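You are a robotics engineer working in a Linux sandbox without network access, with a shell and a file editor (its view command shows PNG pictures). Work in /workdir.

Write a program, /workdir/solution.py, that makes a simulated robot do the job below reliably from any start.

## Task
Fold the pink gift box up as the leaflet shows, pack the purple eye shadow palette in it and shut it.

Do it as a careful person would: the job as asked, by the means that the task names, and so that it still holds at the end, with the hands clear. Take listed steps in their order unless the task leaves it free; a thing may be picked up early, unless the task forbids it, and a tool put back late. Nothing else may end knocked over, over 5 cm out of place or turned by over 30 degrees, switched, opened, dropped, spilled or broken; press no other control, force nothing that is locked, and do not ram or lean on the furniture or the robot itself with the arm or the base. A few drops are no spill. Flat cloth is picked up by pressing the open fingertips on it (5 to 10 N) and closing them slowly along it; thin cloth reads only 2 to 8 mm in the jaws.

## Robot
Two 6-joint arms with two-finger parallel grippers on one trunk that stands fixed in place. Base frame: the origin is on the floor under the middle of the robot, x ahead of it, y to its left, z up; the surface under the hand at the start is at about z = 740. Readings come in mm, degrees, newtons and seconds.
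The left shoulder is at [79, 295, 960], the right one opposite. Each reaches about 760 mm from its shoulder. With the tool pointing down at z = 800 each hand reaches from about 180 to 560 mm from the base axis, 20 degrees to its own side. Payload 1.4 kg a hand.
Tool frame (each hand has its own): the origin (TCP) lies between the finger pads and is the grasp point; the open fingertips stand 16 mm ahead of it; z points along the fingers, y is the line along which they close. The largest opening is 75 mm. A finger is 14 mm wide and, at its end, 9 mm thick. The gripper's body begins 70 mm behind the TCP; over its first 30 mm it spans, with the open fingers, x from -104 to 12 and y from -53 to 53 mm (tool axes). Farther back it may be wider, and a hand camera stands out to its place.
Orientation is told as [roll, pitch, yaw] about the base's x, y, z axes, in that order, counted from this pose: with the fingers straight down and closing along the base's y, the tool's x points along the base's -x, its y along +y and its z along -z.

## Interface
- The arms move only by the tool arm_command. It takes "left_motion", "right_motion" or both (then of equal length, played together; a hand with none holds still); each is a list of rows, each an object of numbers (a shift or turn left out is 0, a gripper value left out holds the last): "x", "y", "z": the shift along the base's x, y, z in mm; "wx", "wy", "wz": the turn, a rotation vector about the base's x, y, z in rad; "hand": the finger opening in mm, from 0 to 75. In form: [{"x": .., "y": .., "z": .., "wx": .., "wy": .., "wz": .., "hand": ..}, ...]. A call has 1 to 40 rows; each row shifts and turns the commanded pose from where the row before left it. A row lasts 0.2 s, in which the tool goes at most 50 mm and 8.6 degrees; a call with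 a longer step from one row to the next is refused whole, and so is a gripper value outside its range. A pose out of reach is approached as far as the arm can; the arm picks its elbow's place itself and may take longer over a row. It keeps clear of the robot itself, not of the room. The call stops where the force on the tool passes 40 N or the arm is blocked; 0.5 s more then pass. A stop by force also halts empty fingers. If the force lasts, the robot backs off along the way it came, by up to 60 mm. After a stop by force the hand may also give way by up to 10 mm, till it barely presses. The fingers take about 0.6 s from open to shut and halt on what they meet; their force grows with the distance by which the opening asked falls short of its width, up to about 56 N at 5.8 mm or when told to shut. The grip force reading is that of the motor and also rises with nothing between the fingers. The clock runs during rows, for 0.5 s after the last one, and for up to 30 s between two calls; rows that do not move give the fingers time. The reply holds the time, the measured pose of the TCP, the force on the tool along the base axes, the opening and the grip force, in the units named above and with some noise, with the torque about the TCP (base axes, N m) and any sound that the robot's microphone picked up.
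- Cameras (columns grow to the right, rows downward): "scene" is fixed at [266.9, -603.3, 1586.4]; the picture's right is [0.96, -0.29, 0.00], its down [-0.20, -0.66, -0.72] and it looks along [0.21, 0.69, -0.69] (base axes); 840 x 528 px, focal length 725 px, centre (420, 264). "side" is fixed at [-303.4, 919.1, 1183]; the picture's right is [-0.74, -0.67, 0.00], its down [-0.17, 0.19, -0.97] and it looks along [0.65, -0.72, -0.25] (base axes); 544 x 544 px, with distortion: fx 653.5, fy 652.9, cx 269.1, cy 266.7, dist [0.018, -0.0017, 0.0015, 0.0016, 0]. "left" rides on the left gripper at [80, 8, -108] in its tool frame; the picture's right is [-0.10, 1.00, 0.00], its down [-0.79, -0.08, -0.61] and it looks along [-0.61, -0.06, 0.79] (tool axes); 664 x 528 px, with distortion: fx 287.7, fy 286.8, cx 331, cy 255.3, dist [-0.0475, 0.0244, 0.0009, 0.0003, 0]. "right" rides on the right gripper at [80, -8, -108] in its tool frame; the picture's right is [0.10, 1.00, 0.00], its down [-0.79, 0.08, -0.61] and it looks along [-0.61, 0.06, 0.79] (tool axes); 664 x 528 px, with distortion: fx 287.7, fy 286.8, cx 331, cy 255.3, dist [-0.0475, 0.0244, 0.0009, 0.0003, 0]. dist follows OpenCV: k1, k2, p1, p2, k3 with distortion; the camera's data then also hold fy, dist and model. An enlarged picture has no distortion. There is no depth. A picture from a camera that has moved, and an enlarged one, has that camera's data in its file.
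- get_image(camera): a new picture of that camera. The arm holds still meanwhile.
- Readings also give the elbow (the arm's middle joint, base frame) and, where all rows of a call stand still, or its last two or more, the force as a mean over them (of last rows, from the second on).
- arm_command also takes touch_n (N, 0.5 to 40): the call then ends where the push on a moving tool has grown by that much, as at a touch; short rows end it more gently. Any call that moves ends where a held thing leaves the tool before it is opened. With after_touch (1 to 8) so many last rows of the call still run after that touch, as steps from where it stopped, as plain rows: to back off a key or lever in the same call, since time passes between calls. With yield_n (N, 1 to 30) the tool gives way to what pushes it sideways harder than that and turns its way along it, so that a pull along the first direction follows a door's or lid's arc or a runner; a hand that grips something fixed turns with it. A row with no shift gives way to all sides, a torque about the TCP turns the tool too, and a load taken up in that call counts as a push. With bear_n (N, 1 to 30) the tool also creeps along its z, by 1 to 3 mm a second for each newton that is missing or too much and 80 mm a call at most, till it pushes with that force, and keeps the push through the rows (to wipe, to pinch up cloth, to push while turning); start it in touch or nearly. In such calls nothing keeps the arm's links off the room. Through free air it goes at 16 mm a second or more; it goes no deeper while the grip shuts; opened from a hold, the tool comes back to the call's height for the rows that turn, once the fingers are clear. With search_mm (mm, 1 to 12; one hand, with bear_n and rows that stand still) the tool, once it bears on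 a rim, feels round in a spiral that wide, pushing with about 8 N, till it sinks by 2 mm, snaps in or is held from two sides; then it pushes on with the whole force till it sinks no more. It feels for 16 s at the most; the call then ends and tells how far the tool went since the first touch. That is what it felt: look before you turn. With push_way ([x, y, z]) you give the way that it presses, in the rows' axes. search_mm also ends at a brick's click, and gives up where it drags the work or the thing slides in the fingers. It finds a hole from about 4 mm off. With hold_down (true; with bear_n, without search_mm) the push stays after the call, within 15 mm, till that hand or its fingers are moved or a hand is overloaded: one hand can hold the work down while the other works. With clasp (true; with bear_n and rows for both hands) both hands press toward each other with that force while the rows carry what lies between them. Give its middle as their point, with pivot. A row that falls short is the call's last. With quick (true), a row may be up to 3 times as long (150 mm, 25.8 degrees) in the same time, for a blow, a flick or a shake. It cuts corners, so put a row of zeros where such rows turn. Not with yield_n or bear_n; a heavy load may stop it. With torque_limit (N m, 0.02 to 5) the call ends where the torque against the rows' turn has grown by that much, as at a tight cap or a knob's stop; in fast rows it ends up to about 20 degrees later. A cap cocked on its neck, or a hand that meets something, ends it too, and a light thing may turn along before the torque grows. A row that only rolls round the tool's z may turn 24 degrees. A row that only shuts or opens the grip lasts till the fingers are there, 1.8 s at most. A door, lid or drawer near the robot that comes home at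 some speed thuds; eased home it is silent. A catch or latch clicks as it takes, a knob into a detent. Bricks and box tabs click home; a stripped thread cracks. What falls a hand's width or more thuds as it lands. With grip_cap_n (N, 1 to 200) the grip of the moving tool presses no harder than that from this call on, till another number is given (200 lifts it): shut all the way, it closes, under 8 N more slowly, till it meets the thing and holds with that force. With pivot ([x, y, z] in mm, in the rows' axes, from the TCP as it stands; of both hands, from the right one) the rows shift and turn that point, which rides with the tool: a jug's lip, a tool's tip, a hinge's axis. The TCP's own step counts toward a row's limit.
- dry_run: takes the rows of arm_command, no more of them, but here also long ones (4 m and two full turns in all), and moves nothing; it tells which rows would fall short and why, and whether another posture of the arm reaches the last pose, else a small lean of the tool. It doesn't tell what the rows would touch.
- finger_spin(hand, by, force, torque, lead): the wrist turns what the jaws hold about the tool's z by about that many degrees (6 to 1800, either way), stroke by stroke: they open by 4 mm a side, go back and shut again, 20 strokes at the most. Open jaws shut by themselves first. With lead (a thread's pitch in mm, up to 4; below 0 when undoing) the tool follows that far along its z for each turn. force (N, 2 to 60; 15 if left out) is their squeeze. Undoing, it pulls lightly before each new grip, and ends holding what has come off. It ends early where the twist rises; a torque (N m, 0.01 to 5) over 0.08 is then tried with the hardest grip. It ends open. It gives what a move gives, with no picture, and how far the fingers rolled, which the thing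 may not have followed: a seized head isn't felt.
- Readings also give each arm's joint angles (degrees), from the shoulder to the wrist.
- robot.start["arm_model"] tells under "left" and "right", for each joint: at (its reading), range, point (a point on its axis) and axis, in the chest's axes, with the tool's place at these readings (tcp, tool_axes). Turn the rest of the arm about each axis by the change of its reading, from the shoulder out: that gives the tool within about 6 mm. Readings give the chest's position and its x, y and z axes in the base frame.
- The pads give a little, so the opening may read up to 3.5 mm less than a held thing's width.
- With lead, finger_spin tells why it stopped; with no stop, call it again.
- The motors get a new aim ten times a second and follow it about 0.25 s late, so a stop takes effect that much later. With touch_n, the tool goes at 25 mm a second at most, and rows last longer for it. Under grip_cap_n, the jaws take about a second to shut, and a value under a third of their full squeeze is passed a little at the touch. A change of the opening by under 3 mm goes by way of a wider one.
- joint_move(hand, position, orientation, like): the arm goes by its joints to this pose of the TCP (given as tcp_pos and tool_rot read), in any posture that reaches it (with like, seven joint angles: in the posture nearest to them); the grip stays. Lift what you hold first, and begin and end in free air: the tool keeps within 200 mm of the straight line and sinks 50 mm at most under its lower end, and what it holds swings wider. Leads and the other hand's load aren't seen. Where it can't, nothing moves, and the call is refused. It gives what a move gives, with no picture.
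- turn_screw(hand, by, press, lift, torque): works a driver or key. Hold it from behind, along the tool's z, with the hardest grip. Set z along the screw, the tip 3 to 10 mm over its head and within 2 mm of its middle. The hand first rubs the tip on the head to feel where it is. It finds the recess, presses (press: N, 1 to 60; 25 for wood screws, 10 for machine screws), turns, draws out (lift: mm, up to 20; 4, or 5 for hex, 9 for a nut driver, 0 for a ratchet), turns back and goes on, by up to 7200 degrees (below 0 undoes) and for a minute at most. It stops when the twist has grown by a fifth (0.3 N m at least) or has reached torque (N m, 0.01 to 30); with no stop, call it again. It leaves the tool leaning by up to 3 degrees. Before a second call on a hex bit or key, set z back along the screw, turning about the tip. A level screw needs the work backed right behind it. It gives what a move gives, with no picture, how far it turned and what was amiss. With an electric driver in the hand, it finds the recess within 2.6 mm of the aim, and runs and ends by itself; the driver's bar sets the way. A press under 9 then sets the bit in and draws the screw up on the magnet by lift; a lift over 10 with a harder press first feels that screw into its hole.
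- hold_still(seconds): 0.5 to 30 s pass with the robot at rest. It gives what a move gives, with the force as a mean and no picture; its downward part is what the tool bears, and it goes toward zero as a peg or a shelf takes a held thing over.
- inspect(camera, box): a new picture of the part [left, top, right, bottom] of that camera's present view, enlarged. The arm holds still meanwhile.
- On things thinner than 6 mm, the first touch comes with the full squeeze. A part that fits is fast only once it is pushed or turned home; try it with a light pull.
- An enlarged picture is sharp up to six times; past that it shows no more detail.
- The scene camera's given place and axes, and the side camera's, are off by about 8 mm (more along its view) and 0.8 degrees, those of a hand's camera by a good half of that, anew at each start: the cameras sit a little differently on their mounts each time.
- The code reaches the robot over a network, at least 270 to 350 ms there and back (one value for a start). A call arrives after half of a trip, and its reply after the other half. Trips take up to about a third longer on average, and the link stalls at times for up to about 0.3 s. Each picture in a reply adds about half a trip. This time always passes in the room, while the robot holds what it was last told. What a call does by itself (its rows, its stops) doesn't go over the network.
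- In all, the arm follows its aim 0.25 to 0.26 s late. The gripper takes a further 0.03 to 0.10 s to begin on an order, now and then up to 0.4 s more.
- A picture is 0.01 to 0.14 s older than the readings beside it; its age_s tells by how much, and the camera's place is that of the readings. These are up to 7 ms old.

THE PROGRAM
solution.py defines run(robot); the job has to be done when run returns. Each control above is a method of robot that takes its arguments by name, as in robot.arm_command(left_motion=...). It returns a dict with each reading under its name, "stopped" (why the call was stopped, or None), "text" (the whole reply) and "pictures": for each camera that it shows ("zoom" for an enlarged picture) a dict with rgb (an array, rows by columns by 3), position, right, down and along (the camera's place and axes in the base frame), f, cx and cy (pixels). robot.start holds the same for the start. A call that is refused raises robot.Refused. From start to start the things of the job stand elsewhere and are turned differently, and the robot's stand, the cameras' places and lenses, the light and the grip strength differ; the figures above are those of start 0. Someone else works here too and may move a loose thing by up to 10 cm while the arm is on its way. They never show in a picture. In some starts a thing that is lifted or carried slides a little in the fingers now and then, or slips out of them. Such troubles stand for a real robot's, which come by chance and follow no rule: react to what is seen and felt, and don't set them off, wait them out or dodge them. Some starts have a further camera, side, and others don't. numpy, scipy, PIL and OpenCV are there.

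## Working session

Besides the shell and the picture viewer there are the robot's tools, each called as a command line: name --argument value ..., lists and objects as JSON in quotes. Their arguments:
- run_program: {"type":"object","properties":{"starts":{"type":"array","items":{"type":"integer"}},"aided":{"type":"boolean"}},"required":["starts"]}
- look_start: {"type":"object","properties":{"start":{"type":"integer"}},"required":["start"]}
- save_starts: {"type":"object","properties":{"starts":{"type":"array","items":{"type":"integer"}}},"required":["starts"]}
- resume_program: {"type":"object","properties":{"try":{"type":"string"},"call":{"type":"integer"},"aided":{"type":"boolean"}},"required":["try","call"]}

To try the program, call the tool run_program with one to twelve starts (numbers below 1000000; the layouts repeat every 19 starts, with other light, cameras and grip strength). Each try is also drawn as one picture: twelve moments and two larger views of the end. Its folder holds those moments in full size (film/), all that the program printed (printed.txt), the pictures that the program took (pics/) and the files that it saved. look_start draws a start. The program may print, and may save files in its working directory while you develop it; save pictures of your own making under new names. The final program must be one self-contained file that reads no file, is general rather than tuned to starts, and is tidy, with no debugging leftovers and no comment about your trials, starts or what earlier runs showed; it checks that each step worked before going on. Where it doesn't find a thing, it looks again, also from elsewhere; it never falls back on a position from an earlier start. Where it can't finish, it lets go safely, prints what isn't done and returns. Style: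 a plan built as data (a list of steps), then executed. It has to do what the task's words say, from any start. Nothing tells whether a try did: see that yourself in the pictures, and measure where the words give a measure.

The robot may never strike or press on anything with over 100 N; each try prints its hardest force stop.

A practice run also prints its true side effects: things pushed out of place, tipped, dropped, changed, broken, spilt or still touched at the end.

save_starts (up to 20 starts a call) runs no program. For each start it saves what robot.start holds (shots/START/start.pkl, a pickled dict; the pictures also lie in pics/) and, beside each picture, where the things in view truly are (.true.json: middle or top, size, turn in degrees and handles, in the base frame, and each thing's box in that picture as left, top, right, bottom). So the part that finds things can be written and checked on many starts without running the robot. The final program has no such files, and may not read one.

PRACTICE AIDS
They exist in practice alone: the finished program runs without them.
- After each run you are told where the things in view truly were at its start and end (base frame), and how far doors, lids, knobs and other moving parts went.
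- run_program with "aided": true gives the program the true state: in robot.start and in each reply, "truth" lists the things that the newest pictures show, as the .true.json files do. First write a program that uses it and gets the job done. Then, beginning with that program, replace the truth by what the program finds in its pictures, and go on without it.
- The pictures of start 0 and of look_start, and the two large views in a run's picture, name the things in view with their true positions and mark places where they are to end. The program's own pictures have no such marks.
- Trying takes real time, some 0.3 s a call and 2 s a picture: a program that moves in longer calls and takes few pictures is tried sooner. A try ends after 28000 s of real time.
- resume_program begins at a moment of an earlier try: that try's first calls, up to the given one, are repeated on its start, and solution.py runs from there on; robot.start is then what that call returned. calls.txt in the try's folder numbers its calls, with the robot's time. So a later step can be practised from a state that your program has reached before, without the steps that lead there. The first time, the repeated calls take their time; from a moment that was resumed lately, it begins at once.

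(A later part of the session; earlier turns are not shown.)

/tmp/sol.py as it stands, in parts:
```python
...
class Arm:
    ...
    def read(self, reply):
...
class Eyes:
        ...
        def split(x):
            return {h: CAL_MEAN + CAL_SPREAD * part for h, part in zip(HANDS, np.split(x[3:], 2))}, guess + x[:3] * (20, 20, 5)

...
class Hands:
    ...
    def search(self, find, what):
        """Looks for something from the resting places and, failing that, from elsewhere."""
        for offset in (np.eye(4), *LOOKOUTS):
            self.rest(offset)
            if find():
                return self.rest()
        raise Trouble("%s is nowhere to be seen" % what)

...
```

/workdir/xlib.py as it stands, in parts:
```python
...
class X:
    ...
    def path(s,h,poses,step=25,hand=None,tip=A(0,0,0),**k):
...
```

```bash
cd /workdir; sed -n '/step lift the inner/,$p' runs/057_start168/say.txt | cut -c1-170 | head -120
```

```text
248 step lift the inner wall
   252 shut [16.  2.  1.] tilt -2 F [ -0.   1. -24.] w 62.3 g 10 inner=0.5 top=1.0 front=-0.1
   253 roll [11.  1. 18.] tilt 27 F [ -4.   1. -16.] w 50.3 g 7 inner=30.5 top=12.6 front=-0.0
   FIT 258 t=737 q 0.99 [374. 117. -19.] err [-0.6  1.2 -0.7] inner 8/10
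258 move [370. 108. -13.]
   FIT 269 t=762 q 0.99 [369. 108. -13.] err [-1.7  0.8 -0.5] 
269 step lift the inner wall
   273 shut [14.  3.  1.] tilt -2 F [  0.   1. -24.] w 65.2 g 10 inner=10.1 top=0.5 front=-0.0
   274 roll [ 8.  4. 17.] tilt 24 F [ -2.   1. -18.] w 56.2 g 6 inner=43.8 top=11.3 front=-0.1
   FIT 279 t=792 q 0.99 [378. 115. -14.] err [-2.1  1.3 -0.1] inner 13/18
279 step raise the front wall
   286 up [-29.   3. 106.] tilt -55 F [-2.  0. -0.] w 54.1 g 0 inner=26.2 fL=88.4 fR=88.4 top=5.1 front=85.6
   FIT 293 t=837 q 0.99 [378. 114. -14.] err [-1.5  0.6 -0. ] front 44/48, inner 23/20
293 move [376.  50.  -5.]
   FIT 305 t=867 q 0.98 [375.  51.  -5.] err [-2.2  0.7 -0.3] 
305 step crease the top of the front wall
   311 pinch [28. -8. 30.] tilt -24 F [-0. -0. -1.] w 2.5 g 58 inner=3.7 top=16.4 front=46.8
   312 bent 118 [47. -9. 14.] tilt 29 F [  4.  -1. -21.] w 2.1 g 58 inner=9.7 top=92.6 front=25.3
   FIT 318 t=902 q 0.99 [373.  52.  -5.] err [-1.4  0.8 -0.2] front 38/38, inner 13/13
318 step roll the front wall over the ears and click it home
   325 curl [-9.  0. 41.] tilt -52 F [-5. -0. -1.] w 40.1 g 1 inner=18.9 fL=95.6 fR=98.0 sL=78.2 sR=76.7 top=53.7 front=84.8
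   326 curl [-15.   1.  39.] tilt -17 F [  0.  -1. -12.] w 33.7 g 1 inner=33.6 fL=97.1 fR=105.1 sL=84.8 sR=85.7 top=63.7 front=90.9
   329 curl [-5. -1.  2.] tilt 1 F [0. 0. 0.] w 30.3 g 2 inner=106.9 fL=89.4 fR=89.4 sL=86.4 sR=86.4 top=41.3 front=88.1
   330 clinch [-7. -1.  2.] tilt -0 F [0. 0. 2.] w 20.6 g 1 inner=110.5 top=53.1 front=89.1
   331 clinch [-4. -2.  2.] tilt -0 F [0. 0. 3.] w 11.4 g 2 inner=118.0 top=58.1 front=90.3
   332 clinch [-3. -2.  2.] tilt 0 F [0. 0. 3.] w 12.8 g 2 inner=114.2 top=60.0 front=89.9
   333 clinch [-3. -2.  2.] tilt 0 F [0. 0. 3.] w 8.4 g 40 inner=117.9 top=61.7 front=90.5
   334 clinch [-3. -2.  2.] tilt -0 F [0. 0. 3.] w 9.1 g 17 inner=116.1 top=63.6 front=90.4
   335 clinch [-3. -2.  2.] tilt -0 F [0. 0. 3.] w 8.2 g 40 inner=115.8 top=64.0 front=90.3
   336 clinch [-3. -2.  2.] tilt -0 F [0. 0. 3.] w 8.5 g 16 inner=115.9 top=63.8 front=90.3
   337 clinch [-5. -2.  4.] tilt -0 F [0. 0. 3.] w 12.9 g 1 inner=112.3 top=61.6 front=89.8
   FIT 343 t=973 q 0.99 [373.  46.  -4.] err [-1.8  1.5 -0.3] front 49/51, top 56/35, inner 46/68
343 step roll the front wall over the ears and click it home
   348 curl [-9. -1. 40.] tilt -51 F [-4. -0.  1.] w 40.1 g 1 inner=67.4 fL=88.1 fR=88.1 sL=79.7 sR=79.6 top=34.1 front=83.8
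   349 curl [-15.  -1.  31.] tilt -20 F [-4.  0. -2.] w 33.4 g 3 inner=84.2 fL=93.2 fR=93.2 sL=81.7 sR=81.7 top=31.7 front=90.6
   352 curl [-35.   3.  34.] tilt -20 F [0. 0. 0.] w 31.1 g 7 inner=87.1 fL=88.1 fR=88.1 sL=87.2 sR=87.2 top=35.7 front=77.0
   353 harder [-39.   3.  30.] tilt -16 F [0. 0. 0.] w 29.8 g 1 inner=90.5 fL=88.8 fR=88.8 sL=89.3 sR=89.3 top=40.1 front=79.3
   354 harder [-16.   2.   1.] tilt -0 F [  2.  -1. -14.] w 30.0 g 1 inner=103.3 fL=89.4 fR=89.4 sL=88.6 sR=88.6 top=54.5 front=87.8
   355 clinch [-16.   1.   2.] tilt -1 F [0. 0. 0.] w 20.3 g 2 inner=107.5 top=55.7 front=88.9
   356 clinch [-1. -1.  3.] tilt 1 F [-0.  0.  2.] w 13.0 g 1 inner=114.3 top=59.9 front=89.9
   357 clinch [ 2. -0.  3.] tilt 1 F [-0.  0.  2.] w 12.1 g 1 inner=114.5 top=60.3 front=90.0
   358 clinch [ 3. -0.  3.] tilt 1 F [-0. -0.  2.] w 8.3 g 37 inner=117.7 top=61.9 front=90.5
   359 clinch [2. 1. 4.] tilt 1 F [-0. -0.  1.] w 8.8 g 14 inner=116.7 top=63.0 front=90.4
   360 clinch [2. 1. 5.] tilt 1 F [-1. -0.  1.] w 8.4 g 36 inner=116.7 top=62.9 front=90.4
   361 clinch [2. 1. 5.] tilt 1 F [-1. -0.  1.] w 8.7 g 15 inner=116.2 top=63.4 front=90.4
   362 clinch [1. 1. 5.] tilt 1 F [-1. -0.  1.] w 12.7 g 1 inner=112.6 top=61.8 front=89.8
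   FIT 368 t=1043 q 0.98 [372.  37.  -4.] err [-2.2  2.  -0.4] front 49/52, top 56/35, inner 47/68
368 step roll the front wall over the ears and click it home
   374 curl [-10.  -2.  40.] tilt -52 F [-3. -0.  0.] w 40.2 g 2 inner=67.3 fL=89.2 fR=89.2 sL=79.7 sR=79.6 top=33.7 front=86.6
375 TROUBLE a move was stopped
   FIT 383 t=1087 q 0.98 [374.  52.  -4.] err [-0.8  0.6 -0.2] front 49/52, top 55/33, inner 44/68
383 step roll the front wall over the ears and click it home
   389 curl [-10.  -1.  40.] tilt -52 F [-4. -0. -0.] w 40.2 g 2 inner=66.8 fL=88.4 fR=88.4 sL=79.3 sR=79.3 top=33.2 front=85.4
   390 curl [-16.  -1.  35.] tilt -21 F [-4.  0. -5.] w 33.9 g 2 inner=76.9 fL=94.1 fR=94.1 sL=80.4 sR=80.4 top=29.0 front=91.1
   393 curl [-28.   7.  18.] tilt -4 F [ 2. -1. -8.] w 29.7 g 2 inner=101.7 fL=89.3 fR=89.3 sL=84.5 sR=84.5 top=41.2 front=88.4
   394 clinch [-19.   5.  14.] tilt -2 F [0. 0. 0.] w 20.3 g 2 inner=108.7 top=51.8 front=89.0
   395 clinch [-8.  3. 10.] tilt -1 F [ 0. -0. -2.] w 11.9 g 4 inner=114.8 top=59.7 front=89.9
   396 clinch [-4.  2.  7.] tilt -0 F [ 0. -0. -0.] w 12.8 g 2 inner=112.3 top=61.6 front=89.8
   397 clinch [-4.  1.  7.] tilt -0 F [ 0. -0. -0.] w 8.0 g 40 inner=116.3 top=63.4 front=90.4
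   398 clinch [-3.  1.  7.] tilt 0 F [ 0. -0. -0.] w 9.1 g 4 inner=116.1 top=63.5 front=90.4
   399 clinch [-3.  1.  7.] tilt 0 F [ 0. -0. -0.] w 8.3 g 41 inner=116.1 top=63.6 front=90.4
   400 clinch [-3.  1.  6.] tilt -0 F [ 0. -0. -0.] w 9.0 g 4 inner=115.9 top=63.7 front=90.3
   401 clinch [-4.  0.  6.] tilt 0 F [-0. -0.  0.] w 13.5 g 1 inner=112.0 top=61.7 front=89.7
   FIT 407 t=1155 q 0.99 [373.  38.  -3.] err [-1.8  1.8 -0.1] front 49/52, top 56/35, inner 47/68
407 step roll the front wall over the ears and click it home
   413 curl [-10.  -2.  39.] tilt -51 F [-3.  0.  1.] w 39.7 g 1 inner=67.7 fL=89.4 fR=89.5 sL=80.0 sR=79.8 top=33.9 front=86.8
   414 curl [-16.  -3.  34.] tilt -21 F [-4.  0. -3.] w 34.2 g 2 inner=77.6 fL=94.1 fR=94.1 sL=80.8 sR=80.8 top=30.2 front=91.1
   417 curl [-15.   2.   1.] tilt -0 F [ 1. -0. -3.] w 30.3 g 0 inner=99.8 fL=89.3 fR=89.3 sL=86.0 sR=86.0 top=49.9 front=88.1
   418 clinch [-14.   0.   1.] tilt -1 F [0. 0. 0.] w 23.2 g 1 inner=106.5 top=52.1 front=88.8
   419 clinch [-2. -1.  6.] tilt 1 F [-0.  0.  0.] w 16.1 g 2 inner=113.3 top=56.0 front=89.6
   420 clinch [-1. -1.  5.] tilt 1 F [-0.  0.  1.] w 8.8 g 20 inner=117.5 top=62.1 front=90.5
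   421 clinch [-1. -0.  5.] tilt 1 F [-0.  0.  1.] w 8.1 g 41 inner=117.2 top=62.4 front=90.4
   422 clinch [-1. -1.  5.] tilt 1 F [-0.  0.  1.] w 8.7 g 16 inner=116.6 top=63.1 front=90.4
   423 clinch [-1.  0.  6.] tilt 1 F [-0.  0. -0.] w 8.3 g 39 inner=116.5 top=63.2 front=90.4
   424 clinch [-1.  0.  6.] tilt 1 F [-0.  0.  0.] w 9.1 g 10 inner=116.3 top=63.4 front=90.4
   425 clinch [-3.  0.  8.] tilt 1 F [-0.  0. -1.] w 13.1 g 2 inner=112.3 top=61.5 front=89.8
   FIT 431 t=1218 q 0.98 [377.  23.  -2.] err [-1.8  1.9 -0.3] front 49/52, top 56/35, inner 47/68
431 move [376.  50.  -5.]
   FIT 445 t=1250 q 0.98 [382.  49.  -3.] err [-2.4  1.3 -0.8] top 56/35, inner 46/68
445 step roll the front wall over the ears and click it home
   452 curl [-10.  -2.  40.] tilt -51 F [-3.  0.  0.] w 40.4 g 1 inner=66.7 fL=89.6 fR=89.6 sL=79.3 sR=79.3 top=32.7 front=86.8
   453 curl [-16.  -3.  36.] tilt -21 F [-4.  0. -4.] w 34.2 g 2 inner=75.4 fL=94.2 fR=94.2 sL=80.2 sR=80.2 top=28.8 front=91.1
   456 curl [-11.  -1.   1.] tilt 0 F [ 1. -0. -2.] w 29.6 g 12 inner=120.1 fL=89.5 fR=89.5 sL=85.2 sR=85.2 top=22.8 front=89.6
   457 clinch [-10.  -0.   2.] tilt 0 F [0. 0. 0.] w 20.6 g 2 inner=115.9 top=45.9 front=89.6
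   458 clinch [-4.  1.  3.] tilt 0 F [0. 0. 1.] w 13.3 g 2 inner=117.4 top=55.6 front=90.1
   459 clinch [-2. -0.  4.] tilt 0 F [0. 0. 2.] w 8.8 g 11 inner=118.3 top=61.1 front=90.5
   460 clinch [-1.  1.  4.] tilt 0 F [-0. -0.  1.] w 8.1 g 36 inner=117.1 top=62.5 front=90.4
   461 clinch [-1.  1.  4.] tilt 0 F [-0. -0.  1.] w 8.7 g 16 inner=116.2 top=63.5 front=90.4
   462 clinch [-1.  1.  5.] tilt 0 F [-0. -0.  1.] w 8.0 g 40 inner=115.9 top=63.8 front=90.3
   463 clinch [-2.  2.  6.] tilt 0 F [ 0. -0.  1.] w 8.9 g 16 inner=115.4 top=64.4 front=90.3
   464 clinch [-4.  3.  8.] tilt 0 F [-0. -0.  0.] w 12.6 g 1 inner=111.7 top=62.4 front=89.7
   FIT 470 t=1313 q 0.99 [386.  40.  -3.] err [-1.   1.4 -0.7] front 49/52, top 56/35, inner 53/68
470 step roll the front wall over the ears and click it home
   475 curl [-9. -1. 40.] tilt -51 F [-4. -0.  0.] w 40.3 g 2 inner=67.7 fL=88.7 fR=88.7 sL=79.9 sR=79.8 top=34.3 front=86.1
   476 curl [-15.  -1.  34.] tilt -21 F [-4. -0. -4.] w 34.5 g 2 inner=76.7 fL=94.2 fR=94.2 sL=80.7 sR=80.7 top=30.3 front=91.1
   479 curl [-15.   1.   1.] tilt -1 F [ 1. -0. -3.] w 30.7 g 1 inner=97.7 fL=89.3 fR=89.3 sL=86.1 sR=86.1 top=50.2 front=87.8
   480 clinch [-9. -0.  5.] tilt -0 F [0. 0. 1.] w 17.7 g 2 inner=112.7 top=53.9 front=89.5
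   481 clinch [-9. -1.  5.] tilt -0 F [0. 0. 0.] w 13.0 g 1 inner=116.8 top=57.2 front=90.1
   482 clinch [-2.  1.  6.] tilt 0 F [-0.  0. -0.] w 8.8 g 18 inner=117.2 top=62.4 front=90.4
   483 clinch [-2.  1.  8.] tilt 0 F [-0.  0. -1.] w 8.5 g 38 inner=115.8 top=64.0 front=90.3
   484 clinch [-2.  1.  7.] tilt 0 F [-0. -0. -0.] w 9.0 g 9 inner=115.6 top=64.1 front=90.3
   485 clinch [-1.  1.  5.] tilt 0 F [-0. -0.  1.] w 8.4 g 38 inner=115.5 top=64.3 front=90.3
   486 clinch [-3.  2.  7.] tilt -0 F [-0. -0. -0.] w 8.5 g 14 inner=115.7 top=64.0 front=90.3
   487 clinch [-5.  2.  9.] tilt -0 F [-0. -0. -1.] w 12.9 g 2 inner=111.7 top=62.1 front=89.7
   FIT 493 t=1376 q 0.98 [386.  31.  -3.] err [-2.3  1.8 -0.4] front 49/52, top 56/35, inner 53/68
493 move [376.  50.  -5.]
   FIT 507 t=1407 q 0.99 [375.  50.  -4.] err [-3.1  1.2 -0.6] top 56/35, inner 52/68, fearL 86/80
507 step roll the front wall over the ears and click it home
   511 curl [-9. -1. 41.] tilt -52 F [-4. -0. -0.] w 39.8 g 1 inner=66.4 fL=88.5 fR=88.5 sL=79.4 sR=79.1 top=32.5 front=85.5
   512 curl [-16.  -1.  36.] tilt -21 F [-5. -0. -5.] w 34.4 g 2 inner=75.7 fL=94.2 fR=94.2 sL=80.2 sR=80.2 top=28.6 front=91.1
   515 curl [-33.   4.  35.] tilt -20 F [0. 0. 0.] w 29.7 g 1 inner=79.1 fL=88.6 fR=88.6 sL=82.3 sR=82.3 top=37.0 front=85.1
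   NOTE 516 ['stopped in row 5 (right hand): the force on the tool passed its limit at 40 N (the readings are from after the stop); the commande']
   516 harder [-22.   3.   1.] tilt -3 F [0. 0. 0.] w 30.3 g 1 inner=98.5 fL=89.3 fR=89.3 sL=85.9 sR=85.9 top=48.8 front=87.9
   517 clinch [-7.  0.  4.] tilt 0 F [0. 0. 0.] w 20.4 g 1 inner=109.9 top=53.5 front=89.1
   518 clinch [-5.  1.  5.] tilt 0 F [-0. -0.  0.] w 12.8 g 2 inner=115.7 top=58.0 front=90.0
   519 clinch [-3.  0.  4.] tilt -0 F [0. 0. 1.] w 12.7 g 2 inner=113.8 top=60.4 front=89.9
   520 clinch [-2.  0.  4.] tilt 0 F [-0.  0.  1.] w 8.3 g 40 inner=116.7 top=62.9 front=90.4
   521 clinch [-2. -0.  4.] tilt -0 F [0. 0. 1.] w 8.5 g 16 inner=115.8 top=63.9 front=90.3
   522 clinch [-3.  1.  6.] tilt -0 F [-0.  0. -0.] w 8.3 g 39 inner=115.2 top=64.6 front=90.3
   523 clinch [-3.  0.  6.] tilt -0 F [-0.  0.  0.] w 8.9 g 15 inner=114.8 top=64.9 front=90.3
```

```bash
cd /workdir; sed -n 22,332p skills.py
```

```text
    def hinge(self, name):
        return self.eyes.base() @ shift(*FLAPS[name].crease, FACE) @ rz(FLAPS[name].outward)

    def fold(self, name, to):
        """Bends a side, a wing or the flap further, in the way that its present angle allows."""
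        self.eyes.moved.add(name)
        rest = max(0, self.eyes.angles[name])
        if rest < 33:
            self.prise(name, rest)
        else:
            self.crease(name, rest, to)

    def prise(self, name, rest, span=76, most_tilt=48, start=38, end=90, speed=35, hand="left"):
        """One fingertip stands on the card while the other takes the flap's edge and rolls it up."""
        arm, H, width = self.arms[hand], self.hinge(name), FLAPS[name].width
        edge, lift = width * cosd(rest), max(width * sind(rest) - 1, 0)
        anchor, level, error, wide = edge - span, -2.3, 0, span - 1
        G = self.best_roll(hand, [H @ shift(anchor + 30, 0, z) @ ry(-t) for z, t in ((FACE, 0), (20, min(42, most_tilt)))])

        def stand(tilt, opening, z=FACE, x=None):
            return H @ shift(anchor if x is None else x, 0, z) @ ry(-tilt - error) @ shift(FINGER + opening / 2) @ G

        def press(T, force, at, hold_back=0, **options):
            return Way(T, H[:3, :3] @ vec(-hold_back, 0, -force), at=apply(H, (anchor + at, 0, FACE)), **options)

        def hook(angle, x):
            corner = width * ray(angle) - FACE * ray(angle + 90) - (x, 0, FACE)
            tilt = min(most_tilt, heading(corner[::2]) - np.degrees(np.arcsin(lift / np.linalg.norm(corner))))
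            return tilt, corner @ ray(tilt) - FINGER

        most_tilt = next((t for t in range(most_tilt, 20, -3) if arm.margin(stand(t, 45, x=anchor + 5), 18 * PRESS) > 2), 20)
        self.travel(hand, stand(level, wide, 12 + lift), wide)
        self.must(**{hand: [Way(stand(level, wide, 1), speed=30), press(stand(level, wide, 1), 12, 32)]})
        error = np.clip(np.degrees(np.arcsin(H[:3, 0] @ arm.pose()[:3, 2])) - level, -3, 3)
        apart, near = stand(level, wide), stand(level, span - FINGER)
        self.go(hand, press(apart, 16, 12), press(apart, 16, 12, opening=0), press(near, 16, 9, time=1.2), cap=7)
        least = max(0, round(hook(end, edge - FINGER - arm.width)[1] - 8)) if name == "flap" and rest > 5 else 0
        for _ in range(2):
            if self.go(hand, press(near, 23, 6, 3), press(near, 23, 6, 3, opening=least, time=0.4), cap=15 if rest < 5 else 12):
                break
        self.show("shut", hand, H, name)
        if arm.width < span - 24:
            raise Trouble("the fingers missed the edge")
        anchor = edge - FINGER - arm.width
        stroke = [hook(angle, anchor) for angle in (np.linspace(3, start, 4) if rest < 5 else np.linspace(rest + 3, end, 6))]
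        self.go(hand, *[press(stand(t, w), min(22, 11 / sind(max(t, 5))), 2, 3, speed=speed) for t, w in stroke])
        self.show("roll", hand, H, name)
        T = arm.pose()
        self.go(hand, Way(arm.goal, arm.push, opening=75), Way(T, speed=100), cap=200)
        self.fly(hand, Way(shift(z=25) @ T, speed=100), Way(stand(0, 75, 55, -25), speed=100))

    def crease(self, name, rest, to, hand="left"):
        """One fingertip stands on the card while the other draws the half-raised flap over toward it."""
        H, width = self.hinge(name), FLAPS[name].width
        anchor = max(-50, width * cosd(rest) - 76)
        G = self.best_roll(hand, [H @ shift(anchor + 30, 0, FACE) @ ry(-tilt) for tilt in (0, 20)])

        def draw(angle, clear=0, time=0):
            tilt = np.interp(angle - min(rest, 65), (0, 35), (3, 20))
            foot = -FACE * ray(angle + 90) - (anchor, 0, FACE)
            contact = min(width, -(foot @ ray(tilt + 90)) / (ray(angle) @ ray(tilt + 90)))
            opening = min(75, max((foot + r * ray(angle)) @ ray(tilt) for r in (contact, width)) - FINGER + clear)
            at = apply(H, (anchor + 2 + np.interp(angle, (90, 160), (0, 0.25)) * (opening + 6), 0, FACE))
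            T = H @ shift(anchor, 0, FACE) @ ry(-tilt) @ shift(FINGER + opening / 2) @ G
            push = H[:3, :3] @ vec(-1, 0, -np.interp(angle, (50, 75), (20, 15)))
            return Way(T, push, opening=round(opening), at=at, time=time)

        start, back = draw(rest, 14), 0.58 * to
        self.travel(hand, shift(z=width + 8) @ start.T, start.opening)
        self.must(20, **{hand: [Way(start.T, speed=50), start]})
        self.must(**{hand: [start, draw(rest, time=1)] + [draw(angle, time=0.8) for angle in np.linspace(rest, to, 7)[1:]]})
        self.show("over", hand, H, name)
        self.body.wait(8)
        self.go(hand, *[draw(angle, time=0.4) for angle in np.linspace(to, back, 4)[1:]], draw(back, 12, 0.4))
        self.go(hand, Way(draw(back, 12).T, speed=100))
        self.fly(hand, Way(draw(back, 12).T @ shift(z=-48), speed=100))

    def turn_ear(self, name, to):
        """Pinches an ear and turns it in with the wrist, while the other hand holds the blank down."""
        self.eyes.moved.add(name)
        at_back, side = name.startswith("b"), 1 if name.endswith("R") else -1
        hand, holder, end = ("left", "right", 1) if at_back else ("right", "left", -1)
        B, rest, back = self.eyes.base(), self.eyes.angles[name] + 2, 0.58 * to + 3
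        H = B @ shift(side * 76.5, end * 53.2, FACE) @ ry(side * 3)
        leaning = shift(*B[:3, 0] * side * 32 * sind(87 - self.eyes.angles["side" + name[-1]]))

        def grip(angle, roll, z=19):
            return H @ rz(end * (90 + side * angle)) @ shift(52 if roll and at_back else 42, 0, z) @ rz(roll) @ DOWN

        roll = max((0, 180), key=lambda r: min(self.arms[hand].margin(grip(angle, r)) for angle in np.linspace(rest, to, 9)))
        K = self.hover(holder, (25, 150), 20) if holder == "left" else self.hover(holder, (0, -120), -20)
        self.travel(hand, leaning @ grip(rest, roll, 58), 36)
        self.body.settle(hand, 2)
        self.pinch(hand, leaning @ grip(rest, roll), 36)
        self.show("pinch", hand, B, name, "side" + name[-1])
        turn = [Way(grip(angle, roll), speed=100) for angle in np.linspace(rest + 18, to, 9)]
        self.must(**{holder: [Way(K, speed=40), Way(K, 12 * PRESS)],
                     hand: [Way(leaning @ grip(rest, roll), time=1.2), Way(grip(rest, roll))] + turn})
        self.show("bent", hand, B, name, "side" + name[-1])
        self.body.wait(7)
        self.go(hand, *[Way(grip(angle, roll), speed=100) for angle in np.linspace(to - 10, back, 5)])
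        self.body.free(**{holder: [Way(K, speed=100), Way(shift(z=10) @ K)],
                          hand: [Way(grip(back, roll), opening=26, time=0.6), Way(grip(back, roll, 58), speed=100)]})

    def lift_inner(self):
        """Lifts the inner wall's edge off the table, far enough for a finger to get under it."""
        self.eyes.moved.add("inner")
        self.prise("inner", max(0, self.eyes.curl()), span=73, most_tilt=27, start=48, end=52, speed=30)

    def shovel(self, to=72, hand="right", holder="left"):
        """One fingertip goes under the lifted inner wall and raises the whole front."""
        self.eyes.moved |= {"front", "inner"}
        H, curl, hold, rest = self.hinge("front"), self.eyes.curl(), vec(0, 0, -20), 0.575 * (to - 13)
        R, G = H[:3, :3], self.best_roll(hand, [H @ shift(x, 0, z) @ ry(50) for x, z in ((100, 10), (0, 70))])

        def tip(x, z, push=(0, 0, 0), time=0):
            return Way(H @ shift(x, 0, z) @ ry(50) @ shift(-27) @ G, push, time=time)

        def arc(wall, strain):
            inner = wall + curl + 0.6 * strain
            x, _, z = FRONT * ray(wall) + STRIP * ray(wall + 0.3 * strain) + 18 * ray(inner) - FACE * ray(inner + 90)
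            force = 11.6 * strain / np.interp(inner, (35, 50, 130), (85, 67, 63))
            return tip(x, max(z, 5), R @ ray(wall + 90 + 0.4 * (inner - wall)) * force, 0.6)

        K = self.hover(holder, (0, 2), 25)
        self.travel(hand, tip(106, 14).T, 54)
        self.body.settle(hand, 1.5)
        self.must(**{holder: [Way(K, speed=40), Way(K, hold)], hand: [tip(103, 4.6, (0, 0, -2))]})
        lifting = [tip(76, 4.6, R @ vec(-1, 0, -1), 0.8)] + [arc(a, min(a, 0.425 * a + 7.5)) for a in np.linspace(8, to, 9)]
        self.must(**{hand: lifting, holder: self.resisting(K, lifting)})
        self.show("up", hand, H, "inner", "fearL", "fearR")
        self.body.wait(5)
        self.must(**{hand: [arc(a, a - rest) for a in np.linspace(to, rest, 4)[1:]], holder: [Way(K, hold, time=1.8)]})
        self.body.free(**{hand: [Way(shift(*R @ vec(45, 0, 8)) @ self.arms[hand].goal, speed=100)],
                          holder: [Way(K, speed=100), Way(shift(z=10) @ K)]})
        self.eyes.angles.update(front=48, **curled(curl + 4))

    @staticmethod
    def resisting(K, ways):
        """Way points of the hand that holds the base down against these of the other."""
        return [Way(K, vec(0, 0, -20) - way.push[:3] * (0.4, 0.4, 0), time=way.time) for way in ways]

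    def front_angles(self, front, curl):
        """The front wall's angle and curl; seen end-on they are vague, so near the usual ones these weigh more."""
        seen, usual = vec(self.eyes.angles["front"], self.eyes.curl()), vec(front, curl)
        return usual + 0.25 * (seen - usual) if (np.abs(seen - usual) < (7, 16)).all() else seen

    def nip(self, hand="right"):
        """Pinches the inner wall together with the narrow top strip, and bends the strip's own crease."""
        self.eyes.moved |= {"front", "inner"}
        arm, H, (front, curl) = self.arms[hand], self.hinge("front"), self.front_angles(47.5, 18)
        start, back = front + curl, min(front + 58, 102)
        G = self.best_roll(hand, [H @ shift(35, 0, z) @ ry(90 - a) for a, z in ((start, 30), (100, 15))]) @ shift(8)

        def grip(wall, inner, off=0):
            return H @ shift(*FRONT * ray(wall)) @ ry(90 - inner) @ shift(z=off + 1) @ G

        def turn(wall, inner, force, speed=60):
            return Way(grip(wall, inner), H[:3, :3] @ vec(0.1, 0, -1) * force, moment=-H[:3, 1] * 20 * force, speed=speed)

        to = next((a for a in range(118, 90, -2) if arm.margin(grip(12, a), turn(12, a, 20).push) > 2), 90)
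        self.travel(hand, grip(front, start, 56), 32)
        self.go(hand, Way(grip(front, start, 16)))
        self.body.settle(hand)
        self.pinch(hand, grip(front, start), 32)
        self.show("pinch", hand, H, "inner")
        bend = zip((25, 15, 10, 10), np.linspace(start + 15, to, 4), (16, 20, 20, 20))
        self.must(**{hand: [turn(front - 8, start + 6, 12)] + [turn(*point, 70) for point in bend]})
        self.show("bent %d" % to, hand, H, "inner")
        self.body.wait(5)
        self.go(hand, Way(grip(front - 4, back), PRESS, speed=70), Way(grip(front - 4, back), opening=40, time=0.6))
        self.fly(hand, Way(grip(front, back, 56), speed=100))
        self.eyes.angles.update(front=36, **curled(66))

    def roll(self, wall=85, hand="right", holder="left"):
        """One fingertip backs the front wall, the other curls the inner wall over, and they close on both."""
        self.eyes.moved |= {"front", "inner"}
        H, start = self.hinge("front"), min(100, self.front_angles(38, 64)[1])
        R, top = H[:3, :3], curled(start)["top"]
        G = self.best_roll(hand, [H @ shift(x, 0, z) @ ry(tilt) for x, z, tilt in ((50, 40, 50), (0, 15, 0))])

        def tips(upper, tilt, opening, on_upper=np.zeros(3), on_lower=np.zeros(3), time=0.5):
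            push = np.r_[R @ (on_upper + on_lower), R @ np.cross(ray(180 - tilt) * opening / 2, on_upper - on_lower)]
            return Way(H @ shift(*upper) @ ry(tilt) @ shift(opening / 2) @ G, push, opening=round(opening), time=time)

        def backing(angle):
            return 29 * ray(angle) - FACE * ray(angle + 90)

        def raising(angle, moment):
            share = np.interp(angle, (74, 85), (0, 0.8))
            forces = ray(angle + start + 90) * (1 - share) * moment / 55, vec(-1, 0, -0.2) * share * moment / 29
            return tips(backing(angle) + 40 * ray(128), 52, 40, *forces, time=0.7)

        def curling(curl):
            strip = np.interp(curl - start, (0, 45), (top, 88))
            upper = FRONT * ray(wall) + STRIP * ray(wall + strip) + 26 * ray(wall + curl) - FACE * ray(wall + curl + 90)
            apart = upper - backing(wall)
            tilt = max(4, heading((-apart[0], apart[2])))
            opening = apart @ ray(wall + 90) / cosd(tilt - 90 + wall)
            on_upper = ray(wall + curl + 90) * min(1, (curl - start) / 50) * 230 / 26
            support = max(0, 190 + np.cross(upper, on_upper)[1]) / ((upper - opening * ray(180 - tilt)) @ ray(wall))
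            on_lower = support * (ray(wall + 90) - ray(wall) * np.interp(curl, (95, 120), (0.2, 0.55)))
            return tips(upper, tilt, opening, on_upper, on_lower)

        def down(force):
            return Way(H @ shift(-12, 0, 8) @ G, force * PRESS[:3], moment=-H[:3, 1] * 20 * force, opening=30, time=0.8)

        self.travel(hand, tips(vec(72, 0, 25) + 40 * ray(128), 52, 40).T, 40)
        self.body.settle(hand, 1.5)
        K = self.hover(holder, (0, 2), 25)
        self.must(200, **{holder: [Way(K, speed=40), Way(K, 20 * PRESS)]})
        up = [Way(tips(vec(44, 0, 24) + 40 * ray(128), 52, 40).T, time=0.8), raising(64, 70), raising(74, 135), raising(wall, 190)]
        for ways in (up, [curling(curl) for curl in np.linspace(start + 8, 112, 5)]):
            self.must(**{hand: ways, holder: self.resisting(K, ways)})
            self.show("curl", hand, H, "inner", "fearL", "fearR", "sideL", "sideR")
        self.go(holder, Way(K, speed=100))
        self.fly(holder, Way(K @ shift(z=-50)), Way(shift(*R @ vec(-80, 0, 0)) @ K @ shift(z=-50), speed=150))
        self.go(hand, curling(123.5), curling(135), down(5))
        self.show("curl", hand, H, "inner", "fearL", "fearR", "sideL", "sideR")
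        for force in (11, 17):
            if (inv(H) @ self.arms[hand].pose())[2, 3] > 20:
                self.go(hand, down(force))
                self.show("harder", hand, H, "inner", "fearL", "fearR", "sideL", "sideR")
        self.clinch(hand, H, G)

    def clinch(self, hand, H, G):
        """Squeezes the front wall and the inner wall together and eases off, so that the tabs drop into their slots."""
        arm = self.arms[hand]
        for opening in (20, 13, 9, 5.5, 9, 5.5, 9, 13):
            self.go(hand, Way(H @ shift(FACE - max(opening, 9.6) / 2, 0, 6) @ G, opening=opening, time=0.8))
            self.show("clinch", hand, H, "inner")
        self.go(hand, Way(arm.goal, opening=24, time=1))
        self.fly(hand, Way(shift(z=70) @ arm.goal))

    def squeeze_front(self, hand="right"):
        """The front stands and its inner wall hangs over the ears: closes the fingers on both."""
        self.eyes.moved |= {"front", "inner"}
        H = self.hinge("front")
        G = self.best_roll(hand, [H @ shift(-20, 0, z) for z in (6, 80)])
        self.travel(hand, H @ shift(-11, 0, 65) @ G, 36)
        self.body.settle(hand)
        down = [Way(H @ shift(-12, 0, z) @ G, (0, 0, -force), moment=-H[:3, 1] * 100, opening=opening, time=0.8)
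                for z, opening, force in ((22, 32, 7), (8, 30, 5))]
        self.must(200, **{hand: [Way(H @ shift(-11, 0, 30) @ G, opening=36)] + down})
        self.clinch(hand, H, G)

    def press_front(self, hand="right"):
        """Presses on top of the rolled front wall, which clicks its tabs home."""
        self.eyes.moved |= {"front", "inner"}
        H = self.hinge("front")
        T = H @ shift(-5, 0, 45) @ self.best_roll(hand, [H @ shift(z=45)])
        self.travel(hand, shift(z=15) @ T, 0)
        self.body.settle(hand)
        self.go(hand, Way(T, speed=40), Way(T, 23 * PRESS, time=2.4))
        self.show("press", hand, H, "inner")
        self.go(hand, Way(T, speed=100))
        self.fly(hand, Way(shift(z=35) @ T))

    def raise_lid(self, hand="left", holder="right"):
        """Pinches the standing flap and swings the lid, with the back wall, up by it."""
        self.eyes.moved |= {"back", "flap"}
        H, flap = self.hinge("back"), self.eyes.angles["flap"]

        def on_flap(back, flap, off=14):
            return H @ ry(-back) @ shift(BACK + LID) @ ry(90 - flap) @ shift(z=off)

        def swing(back, moment):
            T = on_flap(back, flap - min(10, back / 6)) @ G
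            return Way(T, H[:3, :3] @ ray(back + 90) * moment / (BACK + LID), speed=80)

        G = self.best_roll(hand, [on_flap(0, flap), on_flap(55, flap - 10)])
        to = next((a for a in range(55, 34, -3) if self.arms[hand].margin(swing(a, 200).T, swing(a, 200).push) > 3), 34)
        start, rest = max(0, self.eyes.angles["back"]), 0.52 * to
        self.travel(hand, on_flap(start, flap, 55) @ G, 40)
        self.pinch(hand, on_flap(start, flap) @ G, 40)
        K = self.hover(holder, (0, 0), -26)
        self.must(**{holder: [Way(K, speed=40), Way(K, 14 * PRESS)]})
        self.must(**{hand: [swing(a, 200) for a in np.linspace(start + 8, to, 6)]})
        self.show("up %d" % to, hand, H, "back", "lid", "flap")
        self.body.wait(3)
        self.must(**{hand: [swing(a, 0) for a in np.linspace(to, rest, 4)[1:]] + [Way(on_flap(rest, flap) @ G, opening=40, time=0.6)]})
        self.body.free(**{hand: [Way(on_flap(rest, flap, 50) @ G, speed=100)],
                          holder: [Way(K, speed=100), Way(K @ shift(z=-50), speed=100)]})

    def lid_pusher(self, hand, opening):
        """Makes way points of fingertips on the outside of the lid: the upper one leads, then both lie flat on it."""
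        H = self.hinge("back")
        G = self.best_roll(hand, [H @ shift(x, 0, z) @ ry(tilt) for x, z, tilt in ((150, 40, 45), (20, 110, 45), (-40, 45, 0))])

        def push(back, lid, spot, force=0, drag=0, clear=0, at=None, **options):
            slope = back + lid
            hinge = BACK * ray(back) - (FACE + clear) * ray(slope + 90)
            T = H @ shift(*hinge + spot * ray(slope)) @ ry(min(180 - slope, 45)) @ shift(FINGER + opening / 2) @ G
            force = H[:3, :3] @ (ray(slope + 90) - drag * ray(slope)) * force
            return Way(T, force, at=apply(H, hinge + (at or spot) * ray(slope)), opening=opening, **options)

        return push

    def stand_back(self, hand="left", holder="right"):
        """Pushes the lid from behind till the back wall stands upright, while the other hand holds the base."""
        self.eyes.moved |= {"back", "flap"}
        push, start, lid = self.lid_pusher(hand, 0), self.eyes.angles["back"], self.eyes.angles["lid"]

        def spot(back):
            return np.interp(back, (45, 85), (92, 70))

        behind = push(start, lid, spot(start), clear=15).T
        self.travel(hand, behind @ shift(z=-25), 0)
        K = self.hover(holder, (0, 0), -26)
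        self.must(**{holder: [Way(K, speed=40), Way(K, 14 * PRESS)], hand: [Way(behind)]})
```

```bash
cd /workdir; cat > /tmp/ro.py <<'E'
import glob,os,re,sys
def g(l,k):
    m=re.search(k+r'=(-?[\d.]+)',l); return float(m[1]) if m else float('nan')
def pos(l): return [float(x) for x in re.search(r'\[(.*?)\]',l)[1].split()]
for d in sorted(glob.glob('/workdir/runs/0[4-9]*_start*')):
    if not os.path.exists(d+'/say.txt') or int(os.path.basename(d)[:3])<int(sys.argv[1]): continue
    L=open(d+'/say.txt').read().split('\n')
    i=[k for k,l in enumerate(L) if 'step roll' in l]
    if not i: continue
    bent=[l for l in L[:i[0]] if re.search(r' bent \d+',l)][-1]; pin=[l for l in L[:i[0]] if ' pinch ' in l][-1]
    up=[l for l in L[:i[0]] if ' up [' in l][-1]
    mx=max(g(l,'inner') for l in L[:i[0]] if 'inner=' in l)
    seg=L[i[0]:i[1] if len(i)>1 else i[0]+15]
    cu=[l for l in seg if ' curl ' in l]; cl=[l for l in seg if 'clinch' in l]
    err=re.search(r'err \[(.*?)\]',[l for l in L[:i[0]] if 'FIT' in l][-1])[1].split()
    f=lambda l:'%3.0f %3.0f %2.0f'%(g(l,'inner'),g(l,'top'),g(l,'front'))
    if len(cu)<3: print(os.path.basename(d),'short'); continue
    print(os.path.basename(d)[1:].replace('_start','/').ljust(6),'e %4.1f'%float(err[1]),'mx%3.0f'%mx,'nip',f(bent),'| s%2.0f'%min(g(cu[0],'sL'),g(cu[0],'sR')),f(cu[0]),'|',f(cu[1]),'%4.0f%3.0f'%tuple(pos(cu[1])[::2]),'e%3.0f/%3.0f'%(g(cu[1],'fL'),g(cu[1],'fR')),'F',re.search(r'F \[(.*?)\]',cu[1])[1].split()[2].rjust(4),'|',f(cu[2]),'|',f(cl[0]),'|',f(cl[-1]),'n',len(i))
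E
python /tmp/ro.py 46
```

```text
Traceback (most recent call last):
  File "/tmp/ro.py", line 15, in <module>
    err=re.search(r'err \[(.*?)\]',[l for l in L[:i[0]] if 'FIT' in l][-1])[1].split()
                                   ~~~~~~~~~~~~~~~~~~~~~~~~~~~~~~~~~~~^^^^
IndexError: list index out of range
```

```bash
cd /workdir; for d in runs/05[0457]_*; do [ -f $d/say.txt ] && echo $(basename $d) $(sed -n '/step raise the back/,/step pack/p' $d/say.txt | grep -E " up |upright|TROUBLE|FIT" | sed -E 's/.*(up [0-9]+|upright).*F (\[[^]]*\]).*back=([0-9.-]+) lid=([0-9.-]+).*/\1 \2 b\3 l\4;/; s/.*FIT.*err \[[^]]*\] (back [0-9/]+).*/\1;/' | tr -s ' '); done; sed -n '/step crease the flap/,/step stand/p' runs/057_start161/say.txt | cut -c1-170; grep -n "bear" runs/057_start161/say.txt | head -12 | cut -c1-170
```

```text
050_start58 up 55 [-1. 0. -0.] b48.5 l10.6; back 22/22; upright [-2. 0. -2.] b90.6 l9.6; back 49/48; FIT 487 t=1426 q 0.98 [382. 42. -4.] err [ 0.3 -0.7 -0.6]
050_start60 up 55 [-1. -0. 0.] b48.6 l11.3; back 22/21; upright [-2. -0. -1.] b90.3 l7.8; back 49/48; FIT 466 t=1365 q 0.98 [381. 49. -4.] err [ 1.2 0.8 -0.1]
050_start62 up 55 [-1. -0. 1.] b47.9 l10.6; back 22/21; upright [-2. 0. -2.] b89.1 l7.7; back 48/47; FIT 519 t=1528 q 0.97 [379. 51. -4.] err [ 1.2 1.9 -0.2]
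050_start64 up 55 [-1. 0. 2.] b48.0 l11.3; back 22/21; upright [-1. 0. -1.] b90.6 l9.0; back 49/48; FIT 466 t=1368 q 0.99 [377. 46. -5.] err [0.9 2.1 1. ]
050_start65
050_start67 up 55 [-1. 0. -0.] b49.1 l10.9; back 23/22; upright [-0. 0. -1.] b90.6 l8.5; back 50/48; FIT 474 t=1396 q 0.98 [377. 46. -3.] err [ 0.8 3.5 -0. ]
050_start68 up 55 [-1. 0. 1.] b48.0 l11.3; back 22/21; upright [-2. 0. -2.] b90.6 l8.1; back 49/48; FIT 418 t=1243 q 0.98 [376. 48. -4.] err [ 0.3 1.5 -0.2]
050_start70 up 55 [-1. -0. -0.] b47.3 l11.8; back 21/21; upright [-1. 0. -1.] b90.6 l9.0; back 49/48; FIT 462 t=1406 q 0.98 [374. 45. -4.] err [ 0.3 -1.2 0.3] wingL 106/94
050_start71 up 55 [-0. -0. -1.] b48.2 l10.9; back 22/21; upright [-0. 0. -1.] b90.6 l8.8; back 49/48; FIT 546 t=1586 q 0.98 [376. 54. 1.] err [-0.5 1.6 -0.1]
050_start72 up 55 [-1. 0. 0.] b49.3 l10.8; back 23/22; upright [-0. 0. -1.] b90.6 l10.9; back 46/48; FIT 456 t=1339 q 0.99 [379. 44. -5.] err [1. 0.2 0.7]
050_start74 up 55 [-1. -0. 1.] b47.7 l11.3; back 22/21; upright [-2. -0. -2.] b90.6 l8.1; back 49/48; FIT 481 t=1422 q 0.98 [378. 47. -5.] err [ 1.8 1.5 -0.5]
050_start75 up 55 [-2. -1. 6.] b47.9 l11.1; back 22/21; upright [-2. 0. -1.] b89.2 l8.0; back 48/47; FIT 446 t=1347 q 0.98 [374. 51. -2.] err [ 0.2 2.1 -0.5]
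054_start103 up 55 [-1. 0. 2.] b48.5 l11.0; back 22/22; upright [-2. 0. -2.] b90.2 l8.0; back 49/48; FIT 513 t=1461 q 0.99 [369. 53. -1.] err [0.6 1.7 0.6]
054_start108 up 55 [-1. 0. -1.] b48.8 l10.7; back 22/22; upright [-1. 0. -1.] b90.4 l7.9; back 49/48; FIT 456 t=1325 q 0.98 [380. 50. -4.] err [2.2 1.6 0.2]
054_start114
054_start116 up 55 [-1. -0. 2.] b47.5 l10.9; back 22/21; upright [-3. 0. -3.] b89.8 l8.1; back 49/47; FIT 477 t=1405 q 0.99 [374. 40. 1.] err [0.8 1.5 0.1]
054_start117 up 55 [-1. -0. 1.] b48.9 l10.9; back 23/22; upright [-1. 0. -0.] b89.4 l7.9; back 48/47; FIT 418 t=1227 q 0.98 [380. 57. -3.] err [ 1. 2.8 -0.2]
054_start118 up 55 [-0. -0. 1.] b48.4 l11.4; back 22/22; upright [-1. 0. -1.] b89.9 l8.1; back 49/47; FIT 434 t=1302 q 0.98 [371. 51. 0.] err [1.4 1.9 0. ]
054_start119 up 55 [-1. -0. 1.] b47.7 l11.0; back 22/21; upright [-2. 0. -2.] b89.0 l7.8; back 48/47; FIT 457 t=1327 q 0.97 [381. 55. -4.] err [ 0.4 1.8 -0.3]
054_start120 up 55 [-2. 0. 3.] b48.0 l11.1; back 22/21; upright [-2. 0. -0.] b89.6 l7.7; back 49/47; FIT 500 t=1439 q 0.98 [390. 53. -4.] err [0.7 0.5 0.4]
055_start121 up 55 [-1. -0. 2.] b47.5 l11.2; back 22/21; upright [-1. 0. -0.] b90.6 l7.9; back 49/48; FIT 478 t=1385 q 0.98 [378. 60. -4.] err [2.4 3.7 0.7]
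055_start123 up 55 [-1. 0. 0.] b47.7 l11.0; back 22/21; upright [-2. -0. -1.] b89.8 l7.8; back 49/47; FIT 504 t=1483 q 0.98 [369. 65. -3.] err [0.8 1.2 0.1]
055_start124 up 55 [-1. -0. 0.] b48.9 l11.0; back 23/22; upright [-2. 0. -1.] b90.1 l7.9; back 49/47; FIT 476 t=1433 q 0.98 [375. 55. -4.] err [-0.6 3.6 -0.2]
055_start125 up 55 [-2. -0. 4.] b47.1 l11.1; back 22/21; upright [ 0. 1. -0.] b90.6 l9.5; back 49/48; FIT 464 t=1391 q 0.98 [370. 51. -2.] err [-1. 1.6 -0.7]
055_start126 up 55 [-1. 0. 2.] b49.1 l11.0; back 22/22; upright [-1. 1. -1.] b90.6 l9.3; back 49/48; FIT 467 t=1395 q 0.98 [381. 50. -4.] err [ 1.9 0.2 -0.2]
055_start128 up 55 [-1. -0. 1.] b48.8 l10.6; back 23/22; upright [ 0. 0. -0.] b90.6 l10.0; back 49/48; FIT 499 t=1419 q 0.98 [380. 52. -1.] err [1.5 1.8 0.5]
055_start129 up 55 [-1. -0. 2.] b47.9 l11.1; back 22/21; upright [-1. 0. -1.] b89.7 l7.8; back 49/47; FIT 472 t=1379 q 0.98 [378. 55. -4.] err [1.3 3.8 0.2]
055_start131 up 55 [-1. -0. 2.] b47.9 l10.9; back 22/22; upright [-1. 0. -1.] b90.6 l8.7; back 49/48; FIT 460 t=1355 q 0.99 [377. 50. -1.] err [ 0.5 1.2 -0.2]
057_start152 up 55 [-0. -0. -0.] b48.8 l10.9; back 22/22; upright [-2. -0. -2.] b89.6 l8.1; back 48/47; FIT 454 t=1347 q 0.99 [372. 48. 0.] err [1.3 2. 0.6]
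057_start154 up 55 [-2. -0. 5.] b49.3 l11.0; back 23/22; upright [-1. 1. -1.] b90.6 l8.6; back 49/48; FIT 482 t=1417 q 0.99 [377. 41. -3.] err [ 0.8 -0.6 0.4]
057_start155 up 55 [-1. -0. 1.] b48.3 l11.1; back 22/21; upright [-1. 0. -1.] b90.2 l8.1; back 49/48; FIT 466 t=1377 q 0.97 [368. 51. -2.] err [1. 1.5 0.1]
057_start156 up 55 [-1. -0. 1.] b47.6 l10.9; back 22/21; upright [-2. -0. -2.] b90.4 l7.9; back 49/47; FIT 454 t=1375 q 0.98 [368. 53. 0.] err [1.6 2.5 0.1]
057_start161 up 55 [-0. -1. 5.] b18.3 l52.8; back 23/6; upright [-3. 0. -1.] b29.1 l85.7; back 36/13; upright [-5. -0. -4.] b27.1 l96.2; back 40/11; back 41/11;
057_start165 up 55 [-2. -0. 2.] b47.7 l10.9; back 22/21; upright [-2. 0. -2.] b90.3 l8.0; back 48/47; FIT 474 t=1423 q 0.98 [362. 53. -2.] err [ 0.8 -0.8 -0.2]
057_start168
057_start170 up 55 [-2. -0. 2.] b47.9 l11.1; back 23/22; upright [-3. -0. -3.] b88.7 l8.1; back 48/47; FIT 482 t=1446 q 0.99 [376. 45. -1.] err [ 1.4 3.9 -0.1] wingL 90/96
558 step crease the flap
   NOTE 561 ['stopped in row 3 (left hand): the force on the tool passed its limit at 40 N (the readings are from after the stop); the commanded']
   562 shut [ 2. -3.  1.] tilt -0 F [ -1.   1. -25.] w 55.2 g 15 flap=1.6
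   563 roll [-13.  -3.   6.] tilt 16 F [  1.   1. -21.] w 23.9 g 0 flap=1.2
   FIT 568 t=1665 q 0.99 [369.  47.  -1.] err [1.7 1.5 0.1] flap 1/1, wingL 109/97
568 step crease the flap
   572 shut [ 1. -2.  1.] tilt -1 F [ -1.   1. -25.] w 65.3 g 10 flap=1.7
   573 roll [-2. -1. 12.] tilt 16 F [ -1.   1. -21.] w 61.3 g 13 flap=37.8
   FIT 578 t=1695 q 0.99 [369.  47.  -1.] err [0.9 2.5 0.2] flap 13/14, wingL 109/97
578 step crease the flap
   582 shut [ 0. -0.  1.] tilt -1 F [ -1.   1. -25.] w 65.1 g 9 flap=14.3
   583 roll [-17.   2.  14.] tilt 31 F [ -2.   1. -20.] w 35.6 g 0 flap=104.8
   FIT 588 t=1732 q 0.98 [369.  47.  -0.] err [1.8 1.5 0.2] flap 54/52, wingL 109/97
588 step crease the flap
   591 over [-25.   0.  10.] tilt 20 F [ -0.   1. -14.] w 39.0 g 0 flap=110.1
   FIT 598 t=1768 q 0.98 [368.  47.  -0.] err [-0.1  1.6  0.4] flap 63/64, wingL 109/97
598 step raise the back wall
   603 up 55 [ 71.   2. 123.] tilt 17 F [-0. -1.  5.] w 1.5 g 58 back=18.3 lid=52.8 flap=35.7
   FIT 610 t=1807 q 0.98 [371.  48.  -0.] err [1.2 1.7 0.6] back 23/6, lid 0/24, flap 63/52, wingL 109/97
610 step stand the back wall up
62:   244 pinch [-80.  93.  20.] tilt 3 F [-0.  1.  2.] w 1.6 g 58 bearL=1.2 sL=86.9
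63:   245 bent [-62.  13.  22.] tilt 3 F [ 0.  0. -1.] w 1.6 g 58 bearL=154.6 sL=87.5
64:   FIT 252 t=689 q 0.99 [361. 108. -13.] err [0.4 2.2 0.8] bearL 92/92
66:   256 pinch [ 76. 103.  20.] tilt -3 F [ 0.  0. -1.] w 1.5 g 58 bearR=1.4 sR=86.7
67:   257 bent [54.  4. 22.] tilt -3 F [ 0.  0. -0.] w 1.5 g 58 bearR=152.4 sR=86.9
68:   FIT 264 t=735 q 0.99 [361. 108. -12.] err [-0.2  1.7  0.3] bearR 91/90
202:   FIT 621 t=1854 q 0.96 [372.  48.   1.] err [0.4 2.3 0.5] back 36/13, lid 17/47, flap 76/52, bearR 79/90, wingL 110/97
205:   FIT 632 t=1900 q 0.94 [374.  46.   2.] err [0.4 1.2 0.5] back 40/11, lid 14/55, flap 85/53, bearR 80/90, wingL 110/97
206:   FIT 634 t=1900 q 0.94 [374.  46.   2.] err [0.4 1.3 0.5] back 41/11, lid 13/55, flap 85/53, bearR 82/90, wingL 110/97
212:   FIT 650 t=1930 q 0.93 [374.  47.   2.] err [0.5 1.4 0.5] back 40/11, lid 13/55, flap 85/53, bearR 83/90, wingL 111/97
225:   FIT 685 t=2006 q 0.97 [375.  53.   1.] err [ 0.6 -0.1  0.9] back 19/20, lid 73/73, bearR 86/144, bearL 89/150, wingL 109/97
230:   FIT 698 t=2048 q 0.97 [374.  67.   1.] err [0.7 1.1 0.9] back 16/20, lid 81/76, flap 49/56, bearR 87/144, bearL 89/150, wingL 105/97
```

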